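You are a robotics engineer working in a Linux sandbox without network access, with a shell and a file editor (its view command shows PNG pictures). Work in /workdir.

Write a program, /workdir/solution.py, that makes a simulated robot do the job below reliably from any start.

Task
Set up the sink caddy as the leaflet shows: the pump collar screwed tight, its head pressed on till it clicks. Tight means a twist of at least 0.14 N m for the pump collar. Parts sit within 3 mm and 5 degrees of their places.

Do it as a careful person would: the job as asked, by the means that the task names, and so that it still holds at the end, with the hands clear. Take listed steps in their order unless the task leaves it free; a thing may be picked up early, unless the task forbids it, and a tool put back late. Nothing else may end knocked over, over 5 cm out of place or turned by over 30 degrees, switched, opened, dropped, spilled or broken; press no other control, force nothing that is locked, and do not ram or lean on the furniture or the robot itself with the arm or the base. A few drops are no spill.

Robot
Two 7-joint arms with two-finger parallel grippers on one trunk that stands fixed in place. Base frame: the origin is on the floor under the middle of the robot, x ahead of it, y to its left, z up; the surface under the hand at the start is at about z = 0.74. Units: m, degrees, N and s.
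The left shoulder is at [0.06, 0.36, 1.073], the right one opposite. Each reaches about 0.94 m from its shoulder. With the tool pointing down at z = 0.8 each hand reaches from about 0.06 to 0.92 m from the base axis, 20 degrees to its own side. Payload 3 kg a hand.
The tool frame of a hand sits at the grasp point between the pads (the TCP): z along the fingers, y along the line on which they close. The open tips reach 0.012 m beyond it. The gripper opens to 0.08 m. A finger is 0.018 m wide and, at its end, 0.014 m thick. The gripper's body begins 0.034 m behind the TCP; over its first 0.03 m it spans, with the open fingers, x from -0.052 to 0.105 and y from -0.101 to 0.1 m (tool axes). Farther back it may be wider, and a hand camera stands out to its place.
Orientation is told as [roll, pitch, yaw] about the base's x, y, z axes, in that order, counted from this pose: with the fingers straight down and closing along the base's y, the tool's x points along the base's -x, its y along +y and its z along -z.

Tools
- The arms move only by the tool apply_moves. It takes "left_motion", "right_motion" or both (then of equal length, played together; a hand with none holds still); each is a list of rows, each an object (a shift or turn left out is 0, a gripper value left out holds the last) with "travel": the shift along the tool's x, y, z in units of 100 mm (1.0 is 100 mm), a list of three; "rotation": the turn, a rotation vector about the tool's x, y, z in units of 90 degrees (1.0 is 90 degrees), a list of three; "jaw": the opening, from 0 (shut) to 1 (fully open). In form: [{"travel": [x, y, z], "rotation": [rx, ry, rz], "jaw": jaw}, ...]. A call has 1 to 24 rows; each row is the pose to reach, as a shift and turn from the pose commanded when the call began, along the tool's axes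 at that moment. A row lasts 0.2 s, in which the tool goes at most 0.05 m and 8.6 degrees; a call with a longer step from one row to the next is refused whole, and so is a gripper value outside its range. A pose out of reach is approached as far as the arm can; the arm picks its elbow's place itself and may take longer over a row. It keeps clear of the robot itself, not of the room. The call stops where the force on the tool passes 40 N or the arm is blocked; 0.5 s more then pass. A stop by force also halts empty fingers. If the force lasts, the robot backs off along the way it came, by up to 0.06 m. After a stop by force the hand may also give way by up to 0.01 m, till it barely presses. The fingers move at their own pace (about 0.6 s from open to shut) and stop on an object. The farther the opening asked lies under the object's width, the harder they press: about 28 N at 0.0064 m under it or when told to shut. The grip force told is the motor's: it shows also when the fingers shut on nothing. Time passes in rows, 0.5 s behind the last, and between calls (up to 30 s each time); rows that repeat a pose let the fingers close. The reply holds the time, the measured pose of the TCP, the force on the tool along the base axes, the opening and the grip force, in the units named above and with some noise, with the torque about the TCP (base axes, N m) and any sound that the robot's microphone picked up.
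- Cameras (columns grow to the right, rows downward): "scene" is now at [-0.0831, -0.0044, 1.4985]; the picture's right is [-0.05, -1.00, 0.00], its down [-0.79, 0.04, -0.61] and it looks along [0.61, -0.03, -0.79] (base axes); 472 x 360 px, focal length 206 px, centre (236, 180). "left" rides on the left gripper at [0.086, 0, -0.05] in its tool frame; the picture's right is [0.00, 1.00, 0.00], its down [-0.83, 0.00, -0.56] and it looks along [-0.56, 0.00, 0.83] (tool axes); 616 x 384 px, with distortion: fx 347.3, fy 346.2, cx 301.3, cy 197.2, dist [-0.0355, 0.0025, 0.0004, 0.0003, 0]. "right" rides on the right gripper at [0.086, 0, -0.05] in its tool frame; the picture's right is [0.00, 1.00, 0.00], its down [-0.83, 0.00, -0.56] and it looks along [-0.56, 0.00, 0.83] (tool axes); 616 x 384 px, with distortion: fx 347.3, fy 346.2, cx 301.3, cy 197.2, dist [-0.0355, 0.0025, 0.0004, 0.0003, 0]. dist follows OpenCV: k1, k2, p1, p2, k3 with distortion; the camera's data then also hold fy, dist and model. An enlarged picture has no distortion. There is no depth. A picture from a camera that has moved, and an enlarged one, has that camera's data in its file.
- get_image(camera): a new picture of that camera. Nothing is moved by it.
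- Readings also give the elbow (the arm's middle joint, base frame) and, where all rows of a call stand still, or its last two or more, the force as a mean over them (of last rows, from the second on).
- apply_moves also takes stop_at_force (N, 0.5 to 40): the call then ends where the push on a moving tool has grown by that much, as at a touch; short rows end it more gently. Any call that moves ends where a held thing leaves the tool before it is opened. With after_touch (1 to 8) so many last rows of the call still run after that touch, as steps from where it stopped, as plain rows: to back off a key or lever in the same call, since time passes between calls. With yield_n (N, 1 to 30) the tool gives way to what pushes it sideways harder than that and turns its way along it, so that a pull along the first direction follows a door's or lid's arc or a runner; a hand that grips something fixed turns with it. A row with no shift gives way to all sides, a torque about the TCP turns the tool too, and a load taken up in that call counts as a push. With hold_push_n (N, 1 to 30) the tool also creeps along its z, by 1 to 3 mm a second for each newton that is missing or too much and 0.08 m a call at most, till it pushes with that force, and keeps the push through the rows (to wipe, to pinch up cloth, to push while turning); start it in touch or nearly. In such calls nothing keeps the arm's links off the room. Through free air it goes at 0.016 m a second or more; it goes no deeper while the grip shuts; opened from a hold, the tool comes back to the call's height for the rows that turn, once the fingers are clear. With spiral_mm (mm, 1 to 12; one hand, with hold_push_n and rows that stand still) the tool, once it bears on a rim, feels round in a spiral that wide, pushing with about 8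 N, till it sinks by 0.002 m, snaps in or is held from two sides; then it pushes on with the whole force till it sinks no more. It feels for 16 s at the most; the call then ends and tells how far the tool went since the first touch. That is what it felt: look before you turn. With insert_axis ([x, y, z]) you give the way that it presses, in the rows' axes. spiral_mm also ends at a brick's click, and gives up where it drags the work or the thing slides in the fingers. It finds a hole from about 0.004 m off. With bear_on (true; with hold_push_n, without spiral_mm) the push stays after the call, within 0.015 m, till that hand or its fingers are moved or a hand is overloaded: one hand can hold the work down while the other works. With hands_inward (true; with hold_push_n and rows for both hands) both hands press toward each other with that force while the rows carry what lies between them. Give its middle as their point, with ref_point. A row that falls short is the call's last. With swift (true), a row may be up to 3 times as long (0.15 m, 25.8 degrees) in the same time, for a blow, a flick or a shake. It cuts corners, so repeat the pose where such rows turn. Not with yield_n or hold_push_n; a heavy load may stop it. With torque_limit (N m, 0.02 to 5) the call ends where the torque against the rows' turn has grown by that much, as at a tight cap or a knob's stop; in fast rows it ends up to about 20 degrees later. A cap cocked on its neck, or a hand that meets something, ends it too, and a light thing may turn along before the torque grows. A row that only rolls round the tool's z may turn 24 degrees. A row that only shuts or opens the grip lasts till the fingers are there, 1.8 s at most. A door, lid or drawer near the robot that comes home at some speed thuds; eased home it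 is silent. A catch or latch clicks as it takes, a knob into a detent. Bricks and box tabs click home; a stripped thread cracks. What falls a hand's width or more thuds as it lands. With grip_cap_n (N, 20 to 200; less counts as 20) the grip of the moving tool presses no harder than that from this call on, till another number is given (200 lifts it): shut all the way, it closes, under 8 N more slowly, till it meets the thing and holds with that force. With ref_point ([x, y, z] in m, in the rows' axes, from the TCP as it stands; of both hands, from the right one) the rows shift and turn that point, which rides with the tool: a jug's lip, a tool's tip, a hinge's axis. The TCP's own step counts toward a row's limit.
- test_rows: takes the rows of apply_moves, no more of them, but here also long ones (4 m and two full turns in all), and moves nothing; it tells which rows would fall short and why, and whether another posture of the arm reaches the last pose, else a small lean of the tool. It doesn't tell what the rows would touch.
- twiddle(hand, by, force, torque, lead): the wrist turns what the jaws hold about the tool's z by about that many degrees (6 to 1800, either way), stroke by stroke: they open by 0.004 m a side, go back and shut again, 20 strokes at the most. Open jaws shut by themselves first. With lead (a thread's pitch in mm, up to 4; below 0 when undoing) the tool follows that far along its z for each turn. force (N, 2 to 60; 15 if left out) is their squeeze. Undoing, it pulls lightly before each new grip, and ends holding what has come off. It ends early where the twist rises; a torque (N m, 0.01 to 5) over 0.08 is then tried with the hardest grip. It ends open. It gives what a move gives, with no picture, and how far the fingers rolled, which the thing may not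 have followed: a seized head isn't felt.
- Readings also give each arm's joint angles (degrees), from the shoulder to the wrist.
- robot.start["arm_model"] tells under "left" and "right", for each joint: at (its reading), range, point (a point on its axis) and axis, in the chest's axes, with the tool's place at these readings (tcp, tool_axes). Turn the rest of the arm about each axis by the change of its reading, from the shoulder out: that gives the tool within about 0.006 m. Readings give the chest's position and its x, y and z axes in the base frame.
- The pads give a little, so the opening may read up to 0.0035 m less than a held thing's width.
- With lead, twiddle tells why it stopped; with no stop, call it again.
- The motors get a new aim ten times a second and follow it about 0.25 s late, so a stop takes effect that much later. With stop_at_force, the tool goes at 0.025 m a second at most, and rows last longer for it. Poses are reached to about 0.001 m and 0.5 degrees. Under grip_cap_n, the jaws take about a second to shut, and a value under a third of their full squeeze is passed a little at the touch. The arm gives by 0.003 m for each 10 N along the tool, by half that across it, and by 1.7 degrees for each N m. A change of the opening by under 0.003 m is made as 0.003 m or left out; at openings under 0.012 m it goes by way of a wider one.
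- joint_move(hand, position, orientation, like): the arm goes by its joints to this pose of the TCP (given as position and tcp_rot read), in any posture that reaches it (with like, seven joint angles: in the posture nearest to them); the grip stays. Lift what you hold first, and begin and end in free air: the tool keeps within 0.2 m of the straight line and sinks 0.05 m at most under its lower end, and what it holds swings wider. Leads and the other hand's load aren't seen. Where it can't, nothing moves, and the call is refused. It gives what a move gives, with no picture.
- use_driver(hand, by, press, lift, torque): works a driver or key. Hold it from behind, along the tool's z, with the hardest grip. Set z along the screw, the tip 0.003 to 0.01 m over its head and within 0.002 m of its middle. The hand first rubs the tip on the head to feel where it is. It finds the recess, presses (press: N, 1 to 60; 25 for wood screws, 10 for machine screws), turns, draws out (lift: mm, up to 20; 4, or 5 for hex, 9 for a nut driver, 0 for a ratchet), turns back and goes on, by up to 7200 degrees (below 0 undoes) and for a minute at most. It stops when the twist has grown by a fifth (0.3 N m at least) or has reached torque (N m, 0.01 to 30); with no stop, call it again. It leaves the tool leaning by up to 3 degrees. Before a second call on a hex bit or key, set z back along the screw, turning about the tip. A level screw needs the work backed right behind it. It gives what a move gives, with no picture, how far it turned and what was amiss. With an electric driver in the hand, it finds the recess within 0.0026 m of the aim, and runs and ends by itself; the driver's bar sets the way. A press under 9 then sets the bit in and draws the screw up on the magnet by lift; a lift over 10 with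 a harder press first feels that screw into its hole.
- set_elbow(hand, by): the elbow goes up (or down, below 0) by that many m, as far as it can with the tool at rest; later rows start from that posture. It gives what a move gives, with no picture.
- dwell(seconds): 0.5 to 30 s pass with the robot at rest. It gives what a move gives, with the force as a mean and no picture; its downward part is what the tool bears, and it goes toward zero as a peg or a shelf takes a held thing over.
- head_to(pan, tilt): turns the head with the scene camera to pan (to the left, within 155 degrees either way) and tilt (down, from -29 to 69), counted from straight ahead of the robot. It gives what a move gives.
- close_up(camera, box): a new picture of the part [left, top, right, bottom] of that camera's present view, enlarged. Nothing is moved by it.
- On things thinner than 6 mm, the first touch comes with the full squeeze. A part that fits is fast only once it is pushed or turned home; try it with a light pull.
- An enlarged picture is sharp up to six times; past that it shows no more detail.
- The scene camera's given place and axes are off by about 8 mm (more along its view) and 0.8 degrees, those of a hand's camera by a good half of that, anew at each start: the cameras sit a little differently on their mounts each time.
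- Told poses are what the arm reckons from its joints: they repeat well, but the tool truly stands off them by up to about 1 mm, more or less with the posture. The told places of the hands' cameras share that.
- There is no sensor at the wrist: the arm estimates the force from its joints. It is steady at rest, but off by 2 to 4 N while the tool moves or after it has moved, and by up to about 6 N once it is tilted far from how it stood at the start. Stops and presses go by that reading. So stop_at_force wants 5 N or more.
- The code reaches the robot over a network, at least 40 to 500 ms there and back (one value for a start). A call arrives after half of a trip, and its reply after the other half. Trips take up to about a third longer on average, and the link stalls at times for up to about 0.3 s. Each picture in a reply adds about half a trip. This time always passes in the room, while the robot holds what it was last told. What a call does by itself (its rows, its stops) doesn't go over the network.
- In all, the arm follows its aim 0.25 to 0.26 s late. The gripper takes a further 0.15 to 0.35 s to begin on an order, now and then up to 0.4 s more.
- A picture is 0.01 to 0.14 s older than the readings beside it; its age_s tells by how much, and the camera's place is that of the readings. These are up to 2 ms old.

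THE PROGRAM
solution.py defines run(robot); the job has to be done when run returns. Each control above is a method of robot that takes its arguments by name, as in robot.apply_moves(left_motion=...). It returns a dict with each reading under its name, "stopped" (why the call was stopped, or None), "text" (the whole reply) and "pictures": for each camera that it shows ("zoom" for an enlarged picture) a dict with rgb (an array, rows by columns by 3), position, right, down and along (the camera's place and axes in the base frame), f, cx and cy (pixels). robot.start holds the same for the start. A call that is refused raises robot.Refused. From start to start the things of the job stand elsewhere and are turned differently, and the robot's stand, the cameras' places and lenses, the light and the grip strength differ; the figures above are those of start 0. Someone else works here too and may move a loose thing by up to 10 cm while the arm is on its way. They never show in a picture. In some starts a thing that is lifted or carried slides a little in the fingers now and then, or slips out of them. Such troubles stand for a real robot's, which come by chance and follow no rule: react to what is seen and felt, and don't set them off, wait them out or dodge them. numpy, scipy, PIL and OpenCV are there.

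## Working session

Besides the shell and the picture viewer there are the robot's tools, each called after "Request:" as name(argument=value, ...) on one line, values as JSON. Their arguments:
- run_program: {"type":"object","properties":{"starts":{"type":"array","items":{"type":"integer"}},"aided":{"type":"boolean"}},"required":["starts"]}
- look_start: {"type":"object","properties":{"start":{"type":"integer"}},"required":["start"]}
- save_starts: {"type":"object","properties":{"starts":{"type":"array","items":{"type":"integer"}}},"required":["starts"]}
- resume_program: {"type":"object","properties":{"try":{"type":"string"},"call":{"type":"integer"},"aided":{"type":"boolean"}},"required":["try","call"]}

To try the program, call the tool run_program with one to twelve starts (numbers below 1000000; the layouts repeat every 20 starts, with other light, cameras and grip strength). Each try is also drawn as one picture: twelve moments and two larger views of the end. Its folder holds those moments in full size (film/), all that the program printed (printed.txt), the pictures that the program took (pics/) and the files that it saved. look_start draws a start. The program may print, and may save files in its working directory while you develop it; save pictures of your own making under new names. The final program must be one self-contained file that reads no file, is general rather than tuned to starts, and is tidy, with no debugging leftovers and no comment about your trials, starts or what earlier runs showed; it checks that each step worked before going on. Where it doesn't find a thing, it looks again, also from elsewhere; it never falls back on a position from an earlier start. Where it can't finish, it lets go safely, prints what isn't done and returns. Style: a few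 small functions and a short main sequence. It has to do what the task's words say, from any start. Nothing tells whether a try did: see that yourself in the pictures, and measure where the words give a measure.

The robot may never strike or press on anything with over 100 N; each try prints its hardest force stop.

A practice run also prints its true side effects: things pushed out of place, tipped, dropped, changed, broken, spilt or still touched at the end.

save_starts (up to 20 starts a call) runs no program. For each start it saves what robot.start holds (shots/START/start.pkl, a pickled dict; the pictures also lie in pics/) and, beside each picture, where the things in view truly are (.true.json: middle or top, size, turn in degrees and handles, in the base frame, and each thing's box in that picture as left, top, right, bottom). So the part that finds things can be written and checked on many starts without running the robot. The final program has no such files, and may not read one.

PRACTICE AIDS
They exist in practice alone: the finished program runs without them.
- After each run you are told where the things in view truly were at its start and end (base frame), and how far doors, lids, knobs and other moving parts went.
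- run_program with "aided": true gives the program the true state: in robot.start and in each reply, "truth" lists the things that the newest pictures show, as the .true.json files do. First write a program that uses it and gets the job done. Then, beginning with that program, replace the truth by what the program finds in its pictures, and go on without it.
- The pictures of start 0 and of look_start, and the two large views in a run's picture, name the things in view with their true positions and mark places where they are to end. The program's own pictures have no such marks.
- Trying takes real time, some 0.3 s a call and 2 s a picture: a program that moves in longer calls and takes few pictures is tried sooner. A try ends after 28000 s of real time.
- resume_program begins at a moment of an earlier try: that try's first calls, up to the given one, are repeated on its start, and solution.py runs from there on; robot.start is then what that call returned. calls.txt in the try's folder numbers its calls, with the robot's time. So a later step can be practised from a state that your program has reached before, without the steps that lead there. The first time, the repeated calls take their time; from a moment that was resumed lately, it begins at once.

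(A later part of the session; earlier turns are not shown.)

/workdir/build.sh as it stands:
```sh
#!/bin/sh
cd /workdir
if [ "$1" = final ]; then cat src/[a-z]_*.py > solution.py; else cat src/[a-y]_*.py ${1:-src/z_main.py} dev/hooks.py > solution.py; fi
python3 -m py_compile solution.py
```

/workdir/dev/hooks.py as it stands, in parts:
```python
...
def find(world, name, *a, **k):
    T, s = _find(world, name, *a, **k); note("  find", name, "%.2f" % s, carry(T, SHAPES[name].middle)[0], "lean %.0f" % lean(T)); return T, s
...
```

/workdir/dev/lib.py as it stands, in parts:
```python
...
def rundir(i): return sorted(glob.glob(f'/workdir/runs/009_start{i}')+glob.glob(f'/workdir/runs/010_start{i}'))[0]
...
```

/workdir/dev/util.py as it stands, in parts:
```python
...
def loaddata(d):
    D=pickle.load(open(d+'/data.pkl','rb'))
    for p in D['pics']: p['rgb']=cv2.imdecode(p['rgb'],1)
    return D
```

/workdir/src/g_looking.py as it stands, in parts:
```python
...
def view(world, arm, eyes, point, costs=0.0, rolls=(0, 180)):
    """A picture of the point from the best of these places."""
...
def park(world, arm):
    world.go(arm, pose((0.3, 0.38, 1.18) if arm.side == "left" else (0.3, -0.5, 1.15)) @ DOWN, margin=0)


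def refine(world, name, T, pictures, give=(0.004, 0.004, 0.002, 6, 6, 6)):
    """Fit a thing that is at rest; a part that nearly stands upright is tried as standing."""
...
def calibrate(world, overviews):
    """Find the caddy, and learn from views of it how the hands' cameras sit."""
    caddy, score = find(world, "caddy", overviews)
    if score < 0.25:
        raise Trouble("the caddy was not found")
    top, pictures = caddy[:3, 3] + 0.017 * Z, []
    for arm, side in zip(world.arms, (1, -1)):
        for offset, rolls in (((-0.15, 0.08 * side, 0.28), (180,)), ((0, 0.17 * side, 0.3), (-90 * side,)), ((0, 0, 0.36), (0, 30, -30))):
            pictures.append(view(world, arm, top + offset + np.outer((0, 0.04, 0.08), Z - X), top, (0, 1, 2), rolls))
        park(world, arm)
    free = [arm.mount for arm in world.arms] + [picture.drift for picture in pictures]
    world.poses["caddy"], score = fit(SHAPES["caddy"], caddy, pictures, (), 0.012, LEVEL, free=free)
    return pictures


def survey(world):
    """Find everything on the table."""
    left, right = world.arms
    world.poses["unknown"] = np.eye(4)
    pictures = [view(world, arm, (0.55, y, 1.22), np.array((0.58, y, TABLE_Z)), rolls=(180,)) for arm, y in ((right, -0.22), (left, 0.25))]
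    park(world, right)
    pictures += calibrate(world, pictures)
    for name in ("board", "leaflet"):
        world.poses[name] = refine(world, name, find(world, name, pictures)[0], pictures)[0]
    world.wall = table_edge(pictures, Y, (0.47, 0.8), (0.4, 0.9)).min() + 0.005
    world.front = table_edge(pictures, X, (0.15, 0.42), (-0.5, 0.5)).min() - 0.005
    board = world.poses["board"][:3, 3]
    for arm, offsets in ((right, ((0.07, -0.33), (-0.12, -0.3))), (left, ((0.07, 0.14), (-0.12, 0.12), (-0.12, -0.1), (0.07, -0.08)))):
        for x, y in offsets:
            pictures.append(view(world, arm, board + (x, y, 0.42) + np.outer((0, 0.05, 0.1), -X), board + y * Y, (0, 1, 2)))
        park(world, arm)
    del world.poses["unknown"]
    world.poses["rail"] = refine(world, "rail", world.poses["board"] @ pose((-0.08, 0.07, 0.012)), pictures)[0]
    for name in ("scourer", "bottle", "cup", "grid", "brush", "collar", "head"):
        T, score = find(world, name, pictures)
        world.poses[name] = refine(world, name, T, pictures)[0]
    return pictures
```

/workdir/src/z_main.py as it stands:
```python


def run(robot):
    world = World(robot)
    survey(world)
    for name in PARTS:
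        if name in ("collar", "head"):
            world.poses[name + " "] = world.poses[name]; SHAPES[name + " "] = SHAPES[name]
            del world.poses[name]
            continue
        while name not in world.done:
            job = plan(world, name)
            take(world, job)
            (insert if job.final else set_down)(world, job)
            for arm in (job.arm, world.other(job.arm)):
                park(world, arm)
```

```bash
cd /workdir && cat src/a_geometry.py src/b_models.py
```

```text
"""Set up the sink caddy as its leaflet shows.

Every thing is a small solid model.  The models are found in the pictures by colour and outline, and the same models
serve to plan grasps and paths that touch nothing else.  Lengths are in metres (model sizes in mm), angles in degrees.
"""
import cv2
import numpy as np
from numpy.linalg import inv, norm
from scipy.spatial.transform import Rotation

X, Y, Z = np.eye(3)
TABLE_Z = 0.74
RANDOM = np.random.default_rng(0)


class Trouble(Exception):
    """A step did not work."""


# ------------------------------------------------------------------ poses (4 x 4 matrices, or stacks of them)

def pose(place=(0, 0, 0), turn=(0, 0, 0)):
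    """The pose with this place and this rotation vector."""
    place, turn = np.broadcast_arrays(np.array(place, float), np.array(turn, float))
    T = np.tile(np.eye(4), place.shape[:-1] + (1, 1))
    T[..., :3, :3] = Rotation.from_rotvec(np.radians(turn).reshape(-1, 3)).as_matrix().reshape(place.shape + (3,))
    T[..., :3, 3] = place
    return T


def turned(axis, angles):
    return pose(turn=np.multiply.outer(angles, axis))


def frame(place, z, y):
    """The pose at this place whose z axis is z and whose y axis is as near to y as can be."""
    z = unit(z)
    x = unit(np.cross(y, z))
    T = pose(np.asarray(place) + 0 * x)
    T[..., :3, :3] = np.stack(np.broadcast_arrays(x, np.cross(z, x), z), -1)
    return T


def circle(count):
    angles = (np.arange(count) + 0.5) * 2 * np.pi / count
    return np.c_[np.cos(angles), np.sin(angles), 0 * angles]


def unit(v):
    return v / np.maximum(norm(v, axis=-1, keepdims=True), 1e-12)


def turn_of(T):
    R = T[..., :3, :3]
    return Rotation.from_matrix(R.reshape(-1, 3, 3)).as_rotvec(degrees=True).reshape(R.shape[:-1])


def carry(T, points):
    return points @ np.swapaxes(T[..., :3, :3], -1, -2) + T[..., None, :3, 3]


def every(*stacks):
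    """All products of one pose from each stack."""
    out = np.eye(4)[None]
    for stack in stacks:
        out = (out[:, None] @ np.reshape(stack, (1, -1, 4, 4))).reshape(-1, 4, 4)
    return out


def between(A, B, shares):
    """Poses on the straight way from A to B."""
    step = inv(A) @ B
    return A @ pose(np.outer(shares, step[:3, 3]), np.outer(shares, turn_of(step)))


def gap(A, B):
    """Distance and angle between two poses."""
    step = inv(A) @ B
    return norm(step[..., :3, 3], axis=-1), norm(turn_of(step), axis=-1)


def lean(T):
    return np.degrees(np.arccos(np.clip(T[..., 2, 2], -1, 1)))


# ------------------------------------------------------------------ solid models

# Colours as log(red / green), log(green / blue) and log brightness, less the table's, and the tolerances of these.
COLOURS = {"white": (-0.11, -0.22, 0.1, 0.06, 0.08, 0.45), "black": (-0.05, -0.2, -1.3, 0.15, 0.2, 0.45),
           "slate": (-0.14, -0.28, -0.75, 0.06, 0.08, 0.5), "steel": (-0.12, -0.24, -0.1, 0.07, 0.1, 0.6),
           "amber": (0.42, 0.38, -0.85, 0.15, 0.25, 0.5), "pink": (0.42, -0.11, -0.35, 0.12, 0.1, 0.5),
           "maroon": (0.42, -0.17, -0.95, 0.15, 0.1, 0.45), "walnut": (0.11, -0.05, -0.6, 0.07, 0.1, 0.35),
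           "wood": (0.09, 0.15, -0.35, 0.06, 0.11, 0.45), "bristle": (-0.03, 0.05, -0.3, 0.05, 0.08, 0.5),
           "paper": (-0.11, -0.24, 0.05, 0.06, 0.08, 0.4), "chrome": (0, 0, -0.5, 0.15, 0.25, 0.6),
           "table": (0, 0, 0, 0.05, 0.07, 0.45), None: (9, 9, 9, 1, 1, 1)}
VIEWS = np.array([(np.sqrt(1 - z * z) * np.cos(2.4 * k), np.sqrt(1 - z * z) * np.sin(2.4 * k), z)
                  for k, z in enumerate(np.linspace(-1, 1, 150))], np.float32)


def box(low, high, colour=None, bevel=0.0, at=np.eye(4)):
    low, high = np.array([low, high]) / 1000
    return dict(T=at @ pose((low + high) / 2), half=(high - low) / 2, slope=0.0, round=False,
                bevel=bevel / 1000, colour=colour)


def rod(a, b, radius, colour=None, bevel=0.0, end_radius=None):
    """A cylinder or cone from a to b; a bare number stands for that height on the z axis."""
    a, b = [np.array(p if np.ndim(p) else (0, 0, p)) / 1000 for p in (a, b)]
    ra, rb, length = radius / 1000, (end_radius or radius) / 1000, norm(b - a)
    return dict(T=frame((a + b) / 2, b - a, (0.3, 0.8, 0.5)), half=np.array([ra + rb, ra + rb, length]) / 2,
                slope=(rb - ra) / length, round=True, bevel=bevel / 1000, colour=colour)


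def lathe(profile, colour):
    """Cones along the z axis through these (height, radius) points."""
    return [rod(z0, z1, r0, colour, end_radius=r1) for (z0, r0), (z1, r1) in zip(profile, profile[1:])]


class Shape:
    """Boxes and rods joined, less the cuts, which are open upward.  Pieces without a colour have no outline."""

    def __init__(self, solids, cuts=()):
        self.pieces, self.solids = list(solids) + list(cuts), len(solids)
        T, half, self.slope, self.round, self.bevel = [
            np.array([p[key] for p in self.pieces], np.float32) for key in ("T", "half", "slope", "round", "bevel")]
        self.into, self.core = inv(T)[:, :3].transpose(1, 0, 2), (half - self.bevel[:, None]).T
        corners = carry(T, half[:, None] * (np.indices((2, 2, 2)).reshape(3, -1).T * 2 - 1))[:self.solids]
        self.low, self.high = corners.min((0, 1)), corners.max((0, 1))
        self.middle, self.radius = (self.low + self.high) / 2, norm(self.high - self.low) / 2
        self.memo = {}

    def piece_distances(self, points):
        local = self.into[..., :3] @ points.reshape(-1, 3).T.astype(np.float32) + self.into[..., 3:]
        q = np.abs(local) - self.core[..., None]
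        k = self.round > 0
        radii = self.core[0, k, None] + self.slope[k, None] * np.clip(local[2, k], -self.core[2, k, None], self.core[2, k, None])
        q[0, k] = np.hypot(local[0, k], local[1, k]) - radii
        q[1, k] = -1
        q[2, self.solids:] = -local[2, self.solids:] - self.core[2, self.solids:, None]
        return np.sqrt((np.maximum(q, 0) ** 2).sum(0)) + np.minimum(q.max(0), 0) - self.bevel[:, None]

    def distance(self, points):
        """Signed distance of points from the surface."""
        d = self.piece_distances(points)
        return np.maximum(d[:self.solids].min(0), -d[self.solids:].min(0, initial=1)).reshape(points.shape[:-1])

    def normals(self, points):
        return unit(np.stack([self.distance(points + e) - self.distance(points - e) for e in np.eye(3) * 2e-4], -1))

    def surface(self, step):
        """Points all over the surface, about a step apart."""
        if step not in self.memo:
            axes = [np.linspace(a - 0.6 * step, b + 0.6 * step, int((b - a) / step) + 3) for a, b in zip(self.low, self.high)]
            points = np.stack(np.meshgrid(*axes), -1).reshape(-1, 3)
            points = points[np.abs(self.distance(points) - 0.45 * step) < 0.6 * step]
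            for _ in range(4):
                points = points - self.normals(points) * self.distance(points)[:, None]
            self.memo[step] = points[np.abs(self.distance(points)) < 5e-4].astype(np.float32)
        return self.memo[step]

    def skeleton(self):
        """Points, tangents and radii of the lines round which the outline can run."""
        if "skeleton" not in self.memo:
            step, lines = max(0.0015, self.radius / 50), []
            for piece in filter(lambda piece: piece["colour"], self.pieces):
                T, bevel = piece["T"], piece["bevel"]
                for points, tangents, radii in piece_lines(piece["half"] - bevel, piece["slope"], piece["round"], step):
                    lines.append(np.c_[carry(T, points), (tangents + 0 * points) @ T[:3, :3].T, radii + bevel + 0 * points[:, 0]])
            lines = np.vstack(lines)
            ring = carry(frame(lines[:, :3], lines[:, 3:6], (0.3, 0.8, 0.5)), circle(24) * 5e-4)
            inside = (self.distance(ring) < 0).mean(1)
            self.memo["skeleton"] = lines[(lines[:, 6] > 0) | (np.abs(inside - 0.5) > 0.07) & (np.abs(inside - 0.5) < 0.45)]
        lines = self.memo["skeleton"]
        return lines[:, :3], lines[:, 3:6], lines[:, 6:]

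    def in_line(self, points, eye):
        """Whether the shape comes near any line from a point to the eye."""
        rays = unit(eye - points)
        return (norm(np.cross(self.middle - points, rays), axis=1) < self.radius).any()

    def blocks(self, points, eye, depth=2e-4):
        """Whether the shape stands between each point and the eye."""
        rays = unit(eye - points)
        middle = ((self.middle - points) * rays).sum(1)
        first = np.maximum(middle - self.radius, 0.001)
        last = np.minimum(middle + self.radius, norm(eye - points, axis=1))
        near = (last > first) & (norm(points + middle[:, None] * rays - self.middle, axis=1) < self.radius)
        along = first[near, None] + (last - first)[near, None] * np.linspace(0, 1, 28) ** 2
        hit = np.zeros(len(points), bool)
        hit[near] = self.distance(points[near, None] + along[..., None] * rays[near, None]).min(1, initial=1) < -depth
        return hit

    def outline(self, eye):
        """Points and tangents of the edges and the silhouette that are seen from the eye."""
        points, tangents, radii = self.skeleton()
        out, thick = unit(np.cross(tangents, eye - points)) * radii, radii[:, 0] > 0
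        points, tangents = np.r_[points + out, (points - out)[thick]], np.r_[tangents, tangents[thick]]
        keep = (np.abs(self.distance(points)) < 2e-4) & (norm(np.cross(tangents, unit(eye - points)), axis=1) > 0.3)
        points, tangents = points[keep], tangents[keep]
        keep = ~self.blocks(points, eye)
        return points[keep], tangents[keep]

    def hulls(self):
        """For each solid piece, but for a slab that others may lie on, points that enclose it."""
        corners = np.indices((2, 2, 2)).reshape(3, -1).T * 2 - 1
        rims = np.r_[circle(12) + Z, circle(12) - Z]
        return [carry(p["T"], (rims if p["round"] else corners) * (p["half"] + 0.001))
                for p in self.pieces[:self.solids] if p["colour"] != "walnut"]

    def skin(self):
        """Points of the surface in no order, each with its colour, that colour's tolerance and its normal."""
        if "skin" not in self.memo:
            points = RANDOM.permutation(self.surface(max(0.0015, self.radius / 25)))
            colours = [COLOURS[self.pieces[k]["colour"]] for k in np.abs(self.piece_distances(points)).argmin(0)]
            self.memo["skin"] = np.c_[points, colours, self.normals(points)]
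        return self.memo["skin"]

    def templates(self, views):
        """A table with, at least for these VIEWS, samples of the outline (point, tangent) and of the skin."""
        table, skin = self.memo.setdefault("templates", np.zeros((len(VIEWS), 96, 15), np.float32)), self.skin()
        for view in np.unique(views[table[views, 0, -1] == 0]):
            eye = self.middle + 0.45 * VIEWS[view]
            outline = np.hstack(self.outline(eye))
            facing = skin[skin[:, 9:] @ VIEWS[view] > RANDOM.uniform(0.2, 1, len(skin))][:250]
            facing = facing[~self.blocks(facing[:, :3], eye), :9]
            table[view] = np.c_[np.resize(RANDOM.permutation(outline), (96, 6)), np.resize(facing, (96, 9))] + 1e-9
        return table


def piece_lines(core, slope, is_round, step):
    """The edges of a box, or the rims and the axis of a rod, as (points, tangents, radii)."""
    def span(half):
        count = int(2 * half / step)
        return (np.arange(count) + 0.5) / max(count, 1) * 2 * half - half

    if is_round:
        yield np.outer(span(core[2]), Z), Z, core[0] + slope * span(core[2])
        for z in (-core[2], core[2]):
            radius = core[0] + slope * z
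            spokes = circle(int(2 * np.pi * radius / step) + 6)
            yield spokes * radius + z * Z, np.cross(Z, spokes), 0.0
    else:
        for axis in range(3):
            for signs in ((0, 1, 1), (0, 1, -1), (0, -1, 1), (0, -1, -1)):
                yield np.outer(span(core[axis]), np.eye(3)[axis]) + core * np.roll(signs, axis), np.eye(3)[axis], 0.0



# ------------------------------------------------------------------ the things (origins at the bottom middle)

PALM = Shape([box((-20, -102, -70), (20, 102, -34), bevel=3), box((-26, -103, -125), (26, 103, -60), bevel=5),
              box((-53, -17, -80), (-20, 17, -43)), box((71, -14, -81), (109, 14, -46), bevel=8),
              rod((25, 0, -93), (85, 0, -68), 8), rod(-150, -100, 45), box((-40, -89, -150), (40, 89, -107), bevel=10)])
FINGER = Shape([box((-9, 0, -8), (9, 14.5, 12)), box((-10, 5, -22), (10, 21, -8)), box((-11, 10, -36), (11, 26, -20))])

RAIL_PATH = [(x * side, 0, z) for side in (-1, 1) for x, z in ((90, 0), (90, 116), (87.3, 126), (80, 133.3), (70, 136))[::-side]]
SHAPES = {
    "mast": Shape([rod((-120, 0, 700), (-120, 0, 1450), 45), rod((-110, 0, 1400), (-110, 0, 1600), 100)]),
    "unknown": Shape([box((250, -800, 740), (1200, 700, 900)), box((700, -400, 740), (1200, 300, 1010))]),
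    "leaflet": Shape([box((-210, 0, 0), (210, 2, 282), "paper", at=pose((0, -0.0965, 0), (-20, 0, 0)))] + [
        box((-208, depth, 0), (208, depth + 25, 282 - 1.2 * (depth + 25)), at=turned(Z, side) @ pose((0, -0.0965, 0), (-20, 0, 0)))
        for side, depth in ((0, 3), (180, 0))] + [box((-208, -60, 0), (208, 60, 90))]),
    "board": Shape([box((-200, -90, 0), (200, 90, 12), "walnut", 1), rod((60, 30, 12), (60, 30, 98), 11.5, "wood")]
                   + [box((x - 12, 58, 12), (x + 12, 82, 31), "wood") for x in (-170, 10)], [rod((60, 30, 80), (60, 30, 98), 8, "black")]),
    "caddy": Shape([box((-125, -65, 0), (125, 65, 34), "slate")],
                   [box((-106, -37, 15), (-54, 15, 34), "slate"), box((-20.3, -58, 15), (20.3, 34, 34), "slate"),
                    rod((80, -11, 15), (80, -11, 34), 28, "slate")] + [rod((x, 50, 10), (x, 50, 34), 4.4, "slate") for x in (-90, 90)]),
    "bottle": Shape([box((-25, -25, 0), (25, 25, 85), "amber", 4), rod(84, 99, 12, "amber")], [rod(85, 99, 8.7, "black")]),
    "collar": Shape(lathe([(-70.8, 3.1), (-18, 3.1), (-10.3, 7), (1, 7)], "white")
                    + [rod(0, 17.5, 16.5, "black"), rod(17, 29.5, 6.8, "black"), rod(29, 40.2, 4, "black")]),
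    "head": Shape([rod(0, 20.5, 12.4, "chrome"), rod(20.5, 22, 12.4, "steel", end_radius=11), box((-3.8, -42.3, 13), (3.8, -10, 20.3), "steel", 1.3)]),
    "grid": Shape([box((-19, -44, 0), (19, 44, 6), "white")] + [box((-19, y - 1.5, 0), (19, y + 1.5, 42), "white") for y in (-42.5, 42.5)],
                  [box((-12, y - 2, 1), (12, y + 2, 6), "black") for y in range(-30, 31, 12)]),
    "scourer": Shape([box((-15, -34, 0), (7.5, 34, 90), "pink", 2.3), box((7.5, -34, 0), (15, 34, 90), "maroon", 2.3)]),
    "cup": Shape([rod(0, 38, 27, "white")], [rod(6, 38, 23.8, "white")]),
    "brush": Shape(lathe([(0, 21.5), (28, 19.5)], "bristle")
                   + lathe([(28, 20), (31, 21.2), (38, 21.3), (43, 11), (56, 15), (68, 14.8), (76, 8.7)], "wood")),
    "rail": Shape([rod(a, b, 4, "chrome") for a, b in zip(RAIL_PATH, RAIL_PATH[1:])]),
}

STANDING, ON_SIDE, UPENDED = [(0, 0, 0)], [(90, 0, 0), (-90, 0, 0), (0, 90, 0), (0, -90, 0)], [(180, 0, 0)]
FURNITURE = ("caddy", "board", "leaflet")

# The colour by which each thing is sought, and the ways it may rest (as rotation vectors; the likelier, the more often).
SOUGHT = {"caddy": ("slate", STANDING), "board": ("walnut", STANDING), "leaflet": ("paper", STANDING),
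          "scourer": ("pink", 3 * STANDING + ON_SIDE), "bottle": ("amber", STANDING + ON_SIDE[:1]),
          "cup": ("white", 3 * STANDING + ON_SIDE[:1] + UPENDED), "grid": ("white", 8 * STANDING + ON_SIDE + UPENDED),
          "brush": ("wood", STANDING + ON_SIDE[:1]), "collar": ("black", ON_SIDE[:1]),
          "head": ("steel", 8 * STANDING + ON_SIDE[2:] + UPENDED), "rail": ("chrome", ON_SIDE[:1])}
```

```bash
cd /workdir && cat dev/lib.py dev/ref.py dev/t10.py dev/t11.py dev/t14.py dev/t15.py dev/mont.py; ls runs | tail -30
```

```text
import sys,glob,os,pickle,time
for _f in sorted(glob.glob('/workdir/src/[a-y]_*.py')): exec(compile(open(_f).read(),_f,'exec'))
from util import loaddata, save, truth
from mont import mont
np.set_printoptions(precision=4,suppress=True,linewidth=160)
def rundir(i): return sorted(glob.glob(f'/workdir/runs/009_start{i}')+glob.glob(f'/workdir/runs/010_start{i}'))[0]
def dataset(d):
    d=rundir(d) if isinstance(d,int) else d; D=loaddata(d if d.startswith('/') else '/workdir/runs/'+d); arms={k:Slack(*MOUNT) for k in('left','right','scene')}; out=[]
    for p in D['pics']:
        sc=[]
        if 'tool' in p: sc=[(FINGER,p['tool']@pose(Y*0.04)),(FINGER,p['tool']@turned(Z,180)@pose(Y*0.04))]
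        P=Picture(p,arms[p['cam']],out[-1].drift if out and p['tag']!='wide' else Slack(*DRIFT),sc); P.tag=p['tag']; P.cam=p['cam']; P.rgb=p['rgb']; P.tool=p.get('tool'); out.append(P)
    return out,D['truth'],arms
def tpose(t,z=None):
    c=list(t['centre']); c[2]=t['foot_top_z'][0] if z is None else z
    return pose(c,(0,0,t['yaw']))
def draw(P,items,scale=1,others=()):
    im=cv2.resize(P.rgb,None,fx=scale,fy=scale,interpolation=cv2.INTER_CUBIC)
    for shape,T in items:
        pts,_=shape.outline(carry(inv(T),P.camera[:3,3])[0]); pts=carry(T,pts)
        pts=pts[~P.hidden(pts,others)]
        for u in (P.pixels(pts)+0.5)*scale-0.5: cv2.circle(im,tuple(int(round(x*8)) for x in u),6,(0,255,0),-1,cv2.LINE_AA,3)
    return im[:,:,::-1]
def plane(P,T,x0,x1,y0,y1,res,grid=10):
    """picture resampled on the xy plane of T, mm units, y up"""
    xs,ys=np.meshgrid(np.arange(x0,x1,res),np.arange(y1,y0,-res))
    im=sample(P.rgb,P.pixels(carry(T,np.stack([xs,ys,0*xs],-1).reshape(-1,3)/1000).reshape(xs.shape+(3,)))).copy()
    o=im.copy()
    for x in np.arange(np.ceil(x0/grid)*grid,x1,grid):
        u=int(round((x-x0)/res)); cv2.line(o,(u,0),(u,9999),(0,255,255),1); cv2.putText(im,'%g'%x,(u+1,10),0,0.35,(0,255,0),1); cv2.putText(o,'%g'%x,(u+1,10),0,0.35,(0,255,0),1)
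    for y in np.arange(np.ceil(y0/grid)*grid,y1,grid):
        v=int(round((y1-y)/res)); cv2.line(o,(0,v),(9999,v),(0,255,255),1); cv2.putText(im,'%g'%y,(1,v-1),0,0.35,(0,255,0),1); cv2.putText(o,'%g'%y,(1,v-1),0,0.35,(0,255,0),1)
    return cv2.addWeighted(im,0.7,o,0.3,0)[:,:,::-1]
LONG=dict(caddy='sink caddy',rail='cloth rail',grid='drip grid',scourer='pink scourer',cup='brush cup',brush='palm brush',bottle='amber bottle',collar='pump collar',head='pump head',board='caddy parts board',leaflet='caddy leaflet')
def calibrated(d):
    Ps,tr,arms=dataset(d); S=[P for P in Ps if P.tag=='sink caddy']
    T,s=fit(SHAPES['caddy'],tpose(tr['sink caddy']),S,reach=0.012,give=LEVEL,free=list(arms.values())+[P.drift for P in S])
    return Ps,tr,T
def pics(Ps,n): return [P for P in Ps if P.tag==LONG[n]]
def facing(P,c,axis):
    """plane through c that holds axis (as x) and faces the camera"""
    v=P.camera[:3,3]-c; axis=unit(np.array(axis,float)); n=unit(v-axis*(v@axis)); return frame(c,n,np.cross(n,axis))
def cached(i):
    f=f'/workdir/dev/cache/cal{i}.pkl'
    Ps,tr,arms=dataset(i)
    if not os.path.exists(f):
        Ps,tr,T=calibrated(i); os.makedirs('/workdir/dev/cache',exist_ok=True)
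        pickle.dump(([P.mount.offset for P in Ps],T),open(f,'wb')); Ps,tr,arms=dataset(i)
    off,T=pickle.load(open(f,'rb'))
    for P,o in zip(Ps,off): P.mount.add(o-P.mount.offset)
    return Ps,tr,T
def set_table(Ps):
    for P in Ps[:2]: note_table_colour(P)
def old_set_table(Ps):
    for P in Ps:
        if P.tag=='wide' and not hasattr(P.mount,'table_colour'):
            P.mount.table_colour=np.zeros(3,np.float32)
            g=np.stack(np.meshgrid(np.arange(0.42,0.8,0.01),np.arange(-0.6,0.5,0.01),[0.74]),-1).reshape(-1,3); g=g[~P.hidden(g)]
            c=sample(P.colours(1),P.pixels(g)[None])[0]
            w=np.abs(c[:,:2]-(0.19,0.36)).max(1)<0.12; c=c[w]; c=c[c[:,2]>np.median(c[:,2])-0.1]
            P.mount.table_colour=np.median(c,0)-np.float32((0,0,0.04))
SYM=dict(bottle=turned(Z,np.arange(0,360,90.)),grid=turned(Z,np.array([0,180.])),rail=turned(Z,np.array([0,180.])),scourer=np.array([np.eye(4),pose((0,0,0.09),(180,0,0))]))
def err(n,A,B):
    m=pose(SHAPES[n].middle)
    if n in('cup','brush','collar'): return gap(A@m,B@m)[0]*1000,np.degrees(np.arccos(np.clip(A[:3,2]@B[:3,2],-1,1)))
    d,a=gap(A@SYM.get(n,np.eye(4)[None])@m,B@m); return d[a.argmin()]*1000,a.min()
def plan_view(w,extra=(),f='m.png',res=0.001,ret=False):
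    im=np.full((int(0.8/res),int(1.1/res),3),255,np.uint8); items=[(n,carry(T,SHAPES[n].surface(0.003))) for n,T in w.poses.items() if n not in('mast','unknown')]
    pts=np.vstack([p for n,p in items]); pts=pts[pts[:,2].argsort()]
    col=cv2.applyColorMap(np.clip((pts[:,2]-0.74)/0.16*255,0,255).astype(np.uint8),cv2.COLORMAP_JET)[:,0]
    for p,c in zip(pts,col): cv2.circle(im,(int((0.65-p[1])/res),int((1.0-p[0])/res)),2,c.tolist(),-1)
    for P in extra:
        for p in P: cv2.circle(im,(int((0.65-p[1])/res),int((1.0-p[0])/res)),1,(0,0,0),-1)
    cv2.line(im,(int((0.65-w.wall)/res),0),(int((0.65-w.wall)/res),9999),(0,0,0))
    if ret: return im
    cv2.imwrite(f,im)
from models0 import *
def refs(i):
    f=f'/workdir/dev/cache/ref{i}.pkl'
    if os.path.exists(f): return pickle.load(open(f,'rb'))
    Ps,tr,C=cached(i); out={'caddy':C}; W=[P for P in Ps if P.tag=='wide']; txt=[]
    for n in ('board','leaflet'): out[n]=fit(SHAPES[n],tpose(tr[LONG[n]]),W,give=LEVEL,free=(),reach=0.004)[0]
    for n in ('rail','scourer','bottle','cup','grid','brush','collar','head'):
        if LONG[n] not in tr: txt.append(n+' missing'); continue
        t=tr[LONG[n]]; pp=pics(Ps,n)+W[:2]+W[5:7]+W[8:12]
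        T=start_pose(n,t,Ps,SHAPES[n],pp); T1,s=fit(SHAPES[n],T,pp,reach=0.003,give=(0.002,0.002,0.001,5,5,5),others=[(SHAPES[k],v) for k,v in out.items()],free=())
        out[n]=T1; txt.append('%s %.2f %.0f'%(n,s,lean(T1)))
    print(i,', '.join(txt),flush=True); pickle.dump(out,open(f,'wb')); return out
if __name__=='__main__':
    for i in eval(sys.argv[1]): refs(i)
from ref import *
from fake import Fake
for i in eval(sys.argv[1]):
    Ps,tr,C=cached(i); R=refs(i); set_table(Ps); W=[P for P in Ps if P.tag=='wide']; W=W[:2]+W[5:7]+W[8:12] if len(W)==15 else W
    w=World(Fake(i)); w.poses.update({k:R[k] for k in FURNITURE+('rail',)}); e=table_edge(W,Y,(0.47,0.8),(0.4,0.9)); w.wall=e.min()+0.005
    f=table_edge(W,X,(0.15,0.42),(-0.5,0.5))
    w.front=f.min()-0.005; txt=[]; t=time.time()
    for n in sys.argv[2].split(','):
        T,s=find(w,n,W); e=err(n,T,R[n]); w.poses[n]=T
        txt.append('%s %.2f/%.2f %.0f,%.0f%s'%(n[:3],s,likeness(SHAPES[n],R[n][None],W,0.001)[0],*e,' !!! '+str(T[:3,3].round(2))+' %.0f'%lean(T) if e[0]>6 or e[1]>15 else ''))
    print(i,'|'.join(txt),'%.0fs'%(time.time()-t),flush=True)
from ref import *
from fake import Fake
def mkworld(i):
    R=refs(i); w=World(Fake(i)); w.poses.update(R); w.wall=R['board'][1,3]+(0.395 if i in(1,14,17) else 0.412); w.front=R['board'][0,3]-0.2
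    for a,p in zip(w.arms,[(0.3,0.38,1.18),(0.3,-0.5,1.15)]):
        q,c=w.postures(a,pose(p)@DOWN); w.link.now[a.side+'_joint angles']=q[0]
    return w
if __name__=='__main__':
  for i in eval(sys.argv[1]):
    w=mkworld(i); txt=[]; t=time.time()
    for n in PARTS:
        T=w.poses.pop(n); G=place_of(w,n)
        a=holding_costs(w,n,T,way_out(w,n,T)); b=holding_costs(w,n,G,Z*(PARTS[n][2]+15)/1000,wanted=np.isfinite(a[0]).any((0,1)))
        tr=Transfer(w,n,a,b); w.poses[n]=G
        txt.append('%s %s%.1f %.0f/%.0f'%(n[:3],tr.arm.side[0],tr.cost,180-lean(tr.take),180-lean(tr.put)) if np.isfinite(tr.cost) else '%s --(%.1f)'%(n[:3].upper(),a[0].min()))
    print(i,'|'.join(txt),'%.0fs'%(time.time()-t),flush=True)
from t11 import *
for i in eval(sys.argv[1]):
    w=mkworld(i); txt=[]; t=time.time()
    for n in PARTS:
        for k in range(3):
            try: p=plan(w,n)
            except Trouble as e: txt.append(n.upper()+' FAIL'); break
            txt.append('%s %s%.1f %.0f/%.0f'%(n[:3],p.arm.side[0],p.cost,180-lean(p.take),180-lean(p.put))+('' if p.final else ' via %.2f,%.2f'%tuple(p.goal[:2,3]))); w.poses[n]=p.goal
            if p.final: break
        w.poses[n]=place_of(w,n)
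    print(i,'|'.join(txt),'%.0fs'%(time.time()-t),flush=True)
from ref import *
from fake import Fake
for i in eval(sys.argv[1]):
    Ps,tr,arms=dataset(i); R=refs(i); set_table(Ps); W=[P for P in Ps if P.tag=='wide']
    w=World(Fake(i)); w.poses['unknown']=np.eye(4); txt=[]; t=time.time()
    T,s=find(w,'caddy',W[:2]); txt.append('caddy %.2f %.0f,%.0f'%(s,*err('caddy',T,R['caddy']))); w.poses['caddy']=R['caddy']
    Ps,tr,C=cached(i); set_table(Ps); W=[P for P in Ps if P.tag=='wide']; W=W[:5]+W[12:]
    for n in ('board','leaflet'):
        T,s=find(w,n,W); T2,s2=refine(w,n,T,W); w.poses[n]=T2; txt.append('%s %.2f %.0f,%.0f > %.2f %.0f,%.1f'%(n,s,*err(n,T,R[n]),s2,*err(n,T2,R[n])))
    print(i,'|'.join(txt),'%.0fs'%(time.time()-t),flush=True)
import cv2,sys,numpy as np,glob,os
def mont(fs,out,cols=3,w=616,h=385,label=True):
    ims=[]
    for f in fs:
        im=cv2.imread(f) if isinstance(f,str) else f
        s=min(w/im.shape[1],h/im.shape[0])
        im=cv2.resize(im,(int(im.shape[1]*s),int(im.shape[0]*s)),interpolation=cv2.INTER_AREA if s<1 else cv2.INTER_CUBIC)
        o=np.zeros((h,w,3),np.uint8); o[:im.shape[0],:im.shape[1]]=im
        if label and isinstance(f,str): cv2.putText(o,os.path.basename(f)[:-4],(4,14),0,0.5,(0,255,255),1)
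        ims.append(o)
    while len(ims)%cols: ims.append(ims[0]*0)
    cv2.imwrite(out,np.vstack([np.hstack(ims[i:i+cols]) for i in range(0,len(ims),cols)]))
if __name__=='__main__':
    out=sys.argv[1]; cols=int(sys.argv[2]); w=int(sys.argv[3])
    mont(sys.argv[4:],out,cols,w,int(w*385/616))
003_start0
004_start0
005_start0
006_start0
006_start14
006_start9
007_start10
008_start0
008_start10
008_start13
009_start1
009_start11
009_start12
009_start14
009_start2
009_start3
009_start4
009_start5
009_start6
009_start7
009_start8
009_start9
010_start0
010_start10
010_start13
010_start15
010_start16
010_start17
010_start18
010_start19
```

View /workdir/dev/leaf.png

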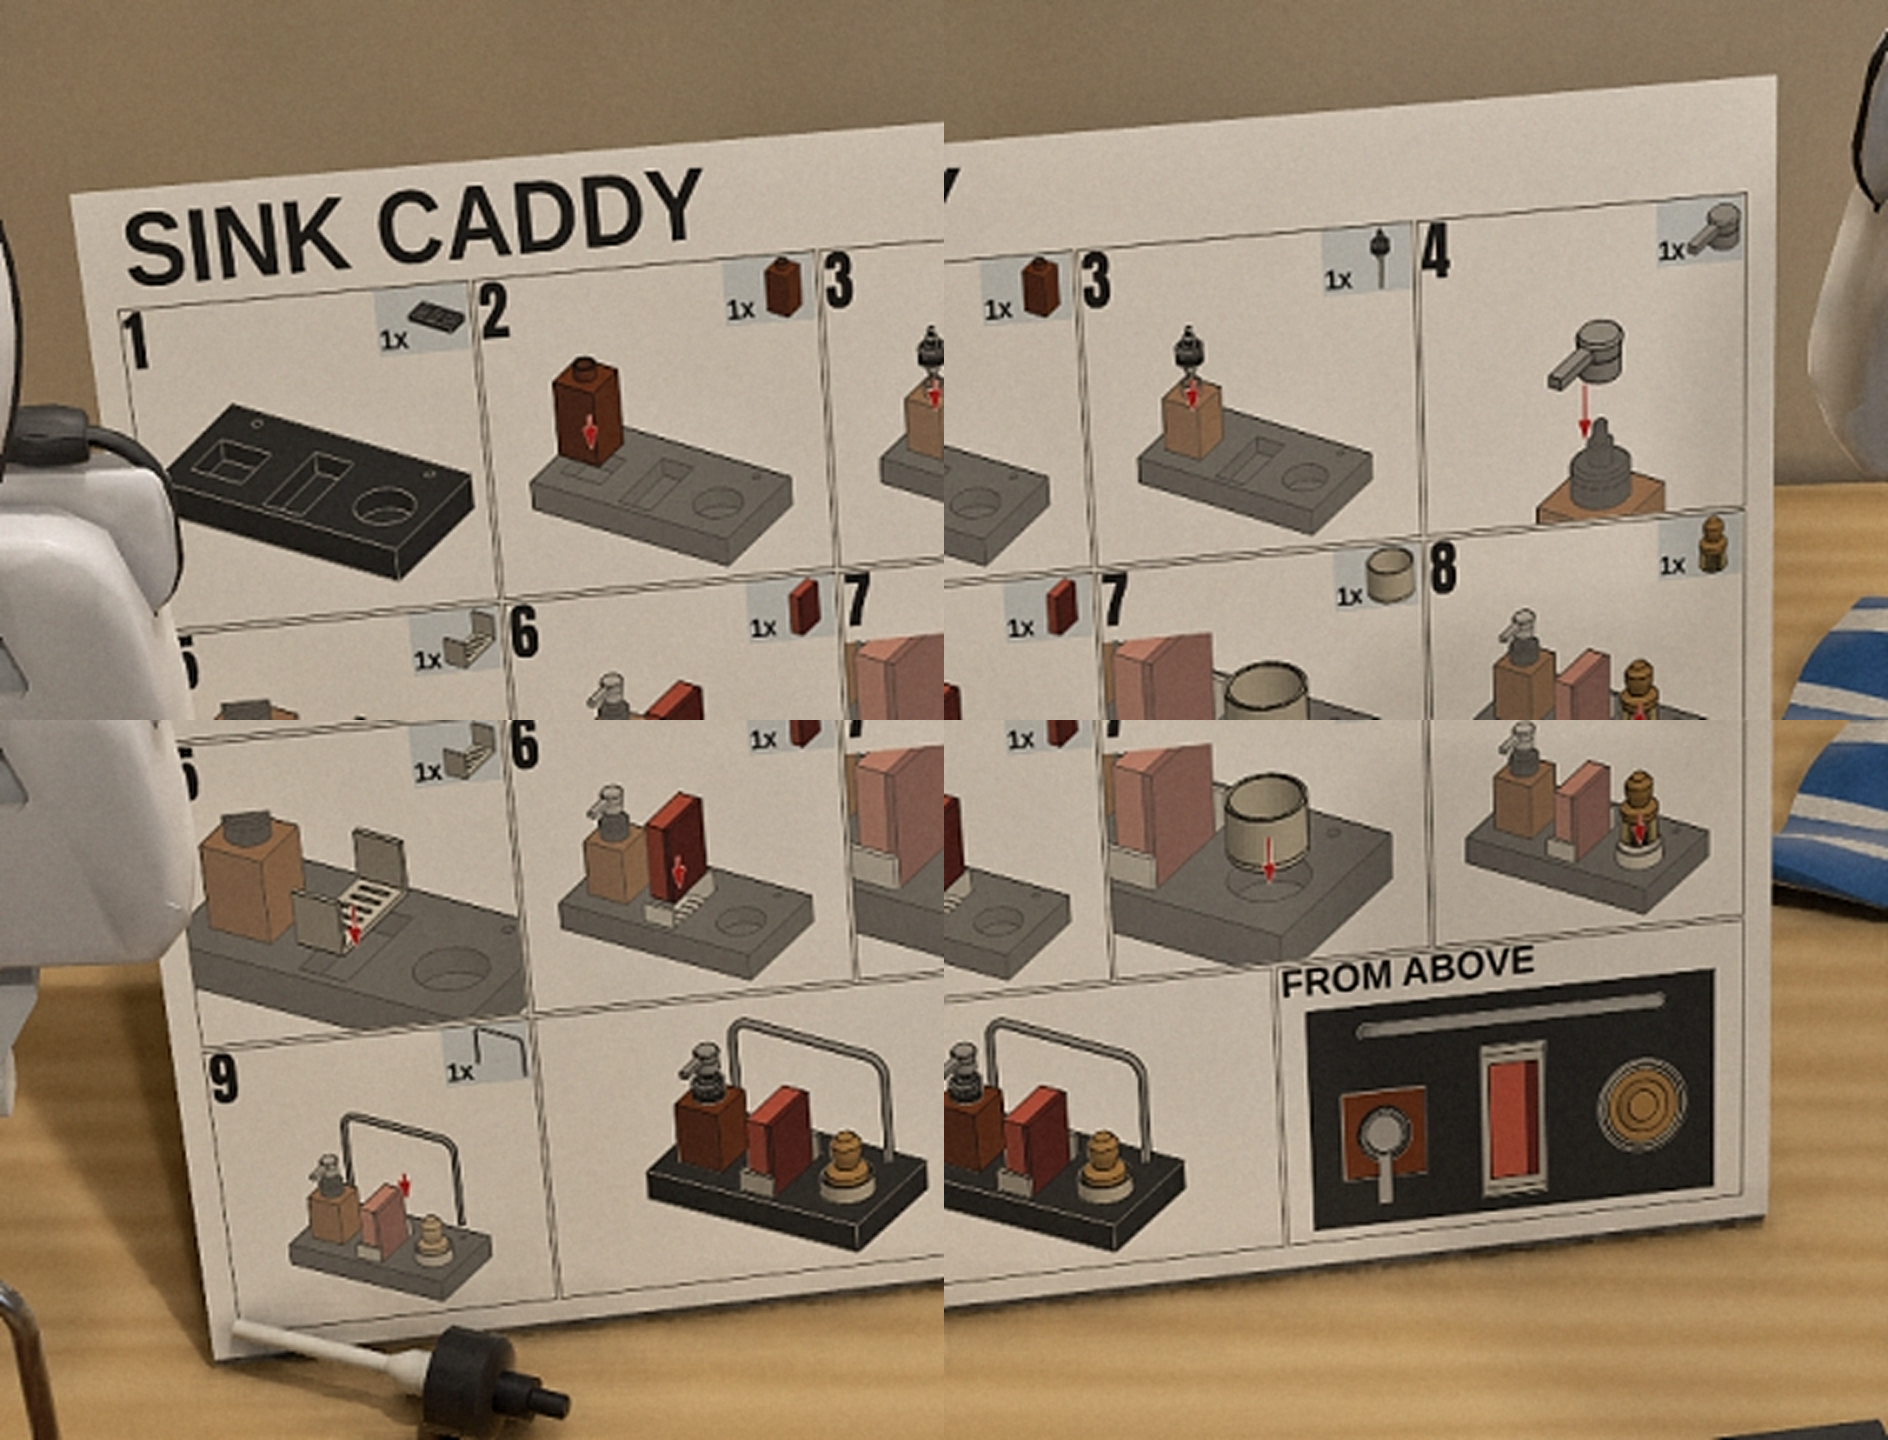

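```bash
cd /workdir/dev && export OPENBLAS_NUM_THREADS=1 && cat > t16.py <<'E'
from ref import *
for i in range(20):
    D=loaddata(rundir(i)); tr=D['truth']
    print(i,' '.join('%s %.2f,%.2f,%.0f'%(n[:3],*tr[LONG[n]]['centre'][:2],tr[LONG[n]]['yaw']) for n in ('leaflet','board','caddy','bottle','collar','head') if LONG[n] in tr), [k for k in tr if k not in LONG.values()])
E
python3 t16.py
```

```text
0 lea 0.84,-0.09,-83 boa 0.54,0.15,-90 cad 0.57,-0.20,-83 bot 0.52,0.05,81 col 0.70,0.05,158 hea 0.46,-0.07,-1 []
1 lea 0.94,-0.06,-89 boa 0.64,0.17,-99 cad 0.65,-0.24,-98 bot 0.52,0.25,-28 col 0.75,-0.25,-119 hea 0.70,0.03,171 []
2 lea 0.89,-0.08,-88 boa 0.58,0.15,-90 cad 0.58,-0.23,-100 bot 0.45,0.03,55 col 0.75,0.23,-130 hea 0.46,0.15,-92 []
3 lea 0.89,-0.03,-90 boa 0.58,0.20,-90 cad 0.62,-0.16,-90 bot 0.58,0.13,95 col 0.64,0.14,143 hea 0.47,0.11,63 []
4 lea 0.90,-0.05,-91 boa 0.58,0.15,-90 cad 0.60,-0.21,-90 bot 0.75,0.01,-69 col 0.49,-0.08,-48 hea 0.71,0.19,93 []
5 lea 0.89,-0.08,-88 boa 0.58,0.15,-90 cad 0.59,-0.22,-83 bot 0.72,0.03,134 col 0.71,0.31,-71 hea 0.72,0.16,-22 []
6 lea 0.86,0.02,-92 boa 0.54,0.25,-90 cad 0.56,-0.14,-108 bot 0.62,0.08,45 col 0.53,0.06,-87 hea 0.63,0.17,91 []
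7 lea 0.83,-0.06,-88 boa 0.54,0.20,-90 cad 0.56,-0.17,-59 bot 0.67,0.30,-69 col 0.67,0.21,74 hea 0.52,0.07,-57 []
8 lea 0.80,-0.09,-87 boa 0.48,0.15,-90 cad 0.52,-0.23,-81 bot 0.51,0.04,-126 col 0.63,0.06,-36 hea 0.62,-0.06,72 []
9 lea 1.00,0.03,-98 boa 0.69,0.25,-90 cad 0.68,-0.11,-93 bot 0.84,0.36,-173 col 0.82,0.04,71 hea 0.80,0.15,-121 []
10 lea 0.85,0.01,-95 boa 0.54,0.25,-90 cad 0.56,-0.11,-92 bot 0.69,0.04,-31 col 0.66,0.20,71 hea 0.43,0.09,-161 []
11 lea 0.84,-0.10,-99 boa 0.54,0.15,-90 cad 0.56,-0.23,-95 bot 0.41,0.08,-8 col 0.41,0.28,-109 hea 0.44,-0.09,140 []
12 lea 0.89,-0.08,-85 boa 0.58,0.15,-90 cad 0.58,-0.22,-95 bot 0.72,0.24,18 col 0.52,0.29,-105 hea 0.69,0.08,-124 []
13 lea 0.89,-0.01,-94 boa 0.58,0.20,-90 cad 0.63,-0.17,-89 bot 0.40,0.20,74 col 0.48,-0.09,-11 hea 0.47,0.27,-23 []
14 lea 0.75,-0.03,-89 boa 0.45,0.22,-86 cad 0.42,-0.17,-94 bot 0.58,0.20,-125 col 0.31,-0.05,-95 hea 0.36,0.13,14 []
15 lea 0.84,-0.05,-100 boa 0.54,0.20,-90 cad 0.55,-0.16,-94 bot 0.48,0.12,2 col 0.46,0.50,-63 hea 0.67,0.18,83 []
16 lea 0.80,-0.09,-89 boa 0.48,0.15,-90 cad 0.53,-0.21,-80 bot 0.60,0.07,-40 col 0.35,0.01,-144 hea 0.40,-0.12,16 []
17 lea 0.91,-0.09,-84 boa 0.58,0.17,-93 cad 0.61,-0.24,-87 bot 0.55,0.08,100 col 0.74,0.11,104 hea 0.74,0.25,38 []
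18 lea 0.91,-0.11,-90 boa 0.58,0.15,-90 cad 0.62,-0.23,-87 bot 0.74,-0.04,1 col 0.55,0.01,134 hea 0.71,0.16,-100 []
19 lea 0.96,-0.01,-95 boa 0.64,0.20,-90 cad 0.63,-0.18,-81 bot 0.78,0.33,100 col 0.78,-0.04,-38 hea 0.55,0.07,153 []
```

```bash
cd /workdir && python3 - <<'E'
s=open('src/g_looking.py').read()
s=s.replace('''    park(world, right)
    pictures += calibrate(world, pictures)
    for name in ("board", "leaflet"):
        world.poses[name] = refine(world, name, find(world, name, pictures)[0], pictures)[0]
''','''    park(world, left)
    ahead = [view(world, right, (0.45, -0.1, 1.22), np.array((0.88, -0.05, 0.83)), rolls=(0,))]
    pictures += calibrate(world, pictures)
    for name, views in (("board", pictures), ("leaflet", pictures[:2] + 3 * ahead)):
        world.poses[name] = refine(world, name, find(world, name, views)[0], views)[0]
''')
s=s.replace('''    for arm, side in zip(world.arms, (1, -1)):
        for offset''','''    for arm, side in zip(world.arms[::-1], (-1, 1)):
        for offset''')
open('src/g_looking.py','w').write(s)
E
./build.sh
```

```text
(no output)
```

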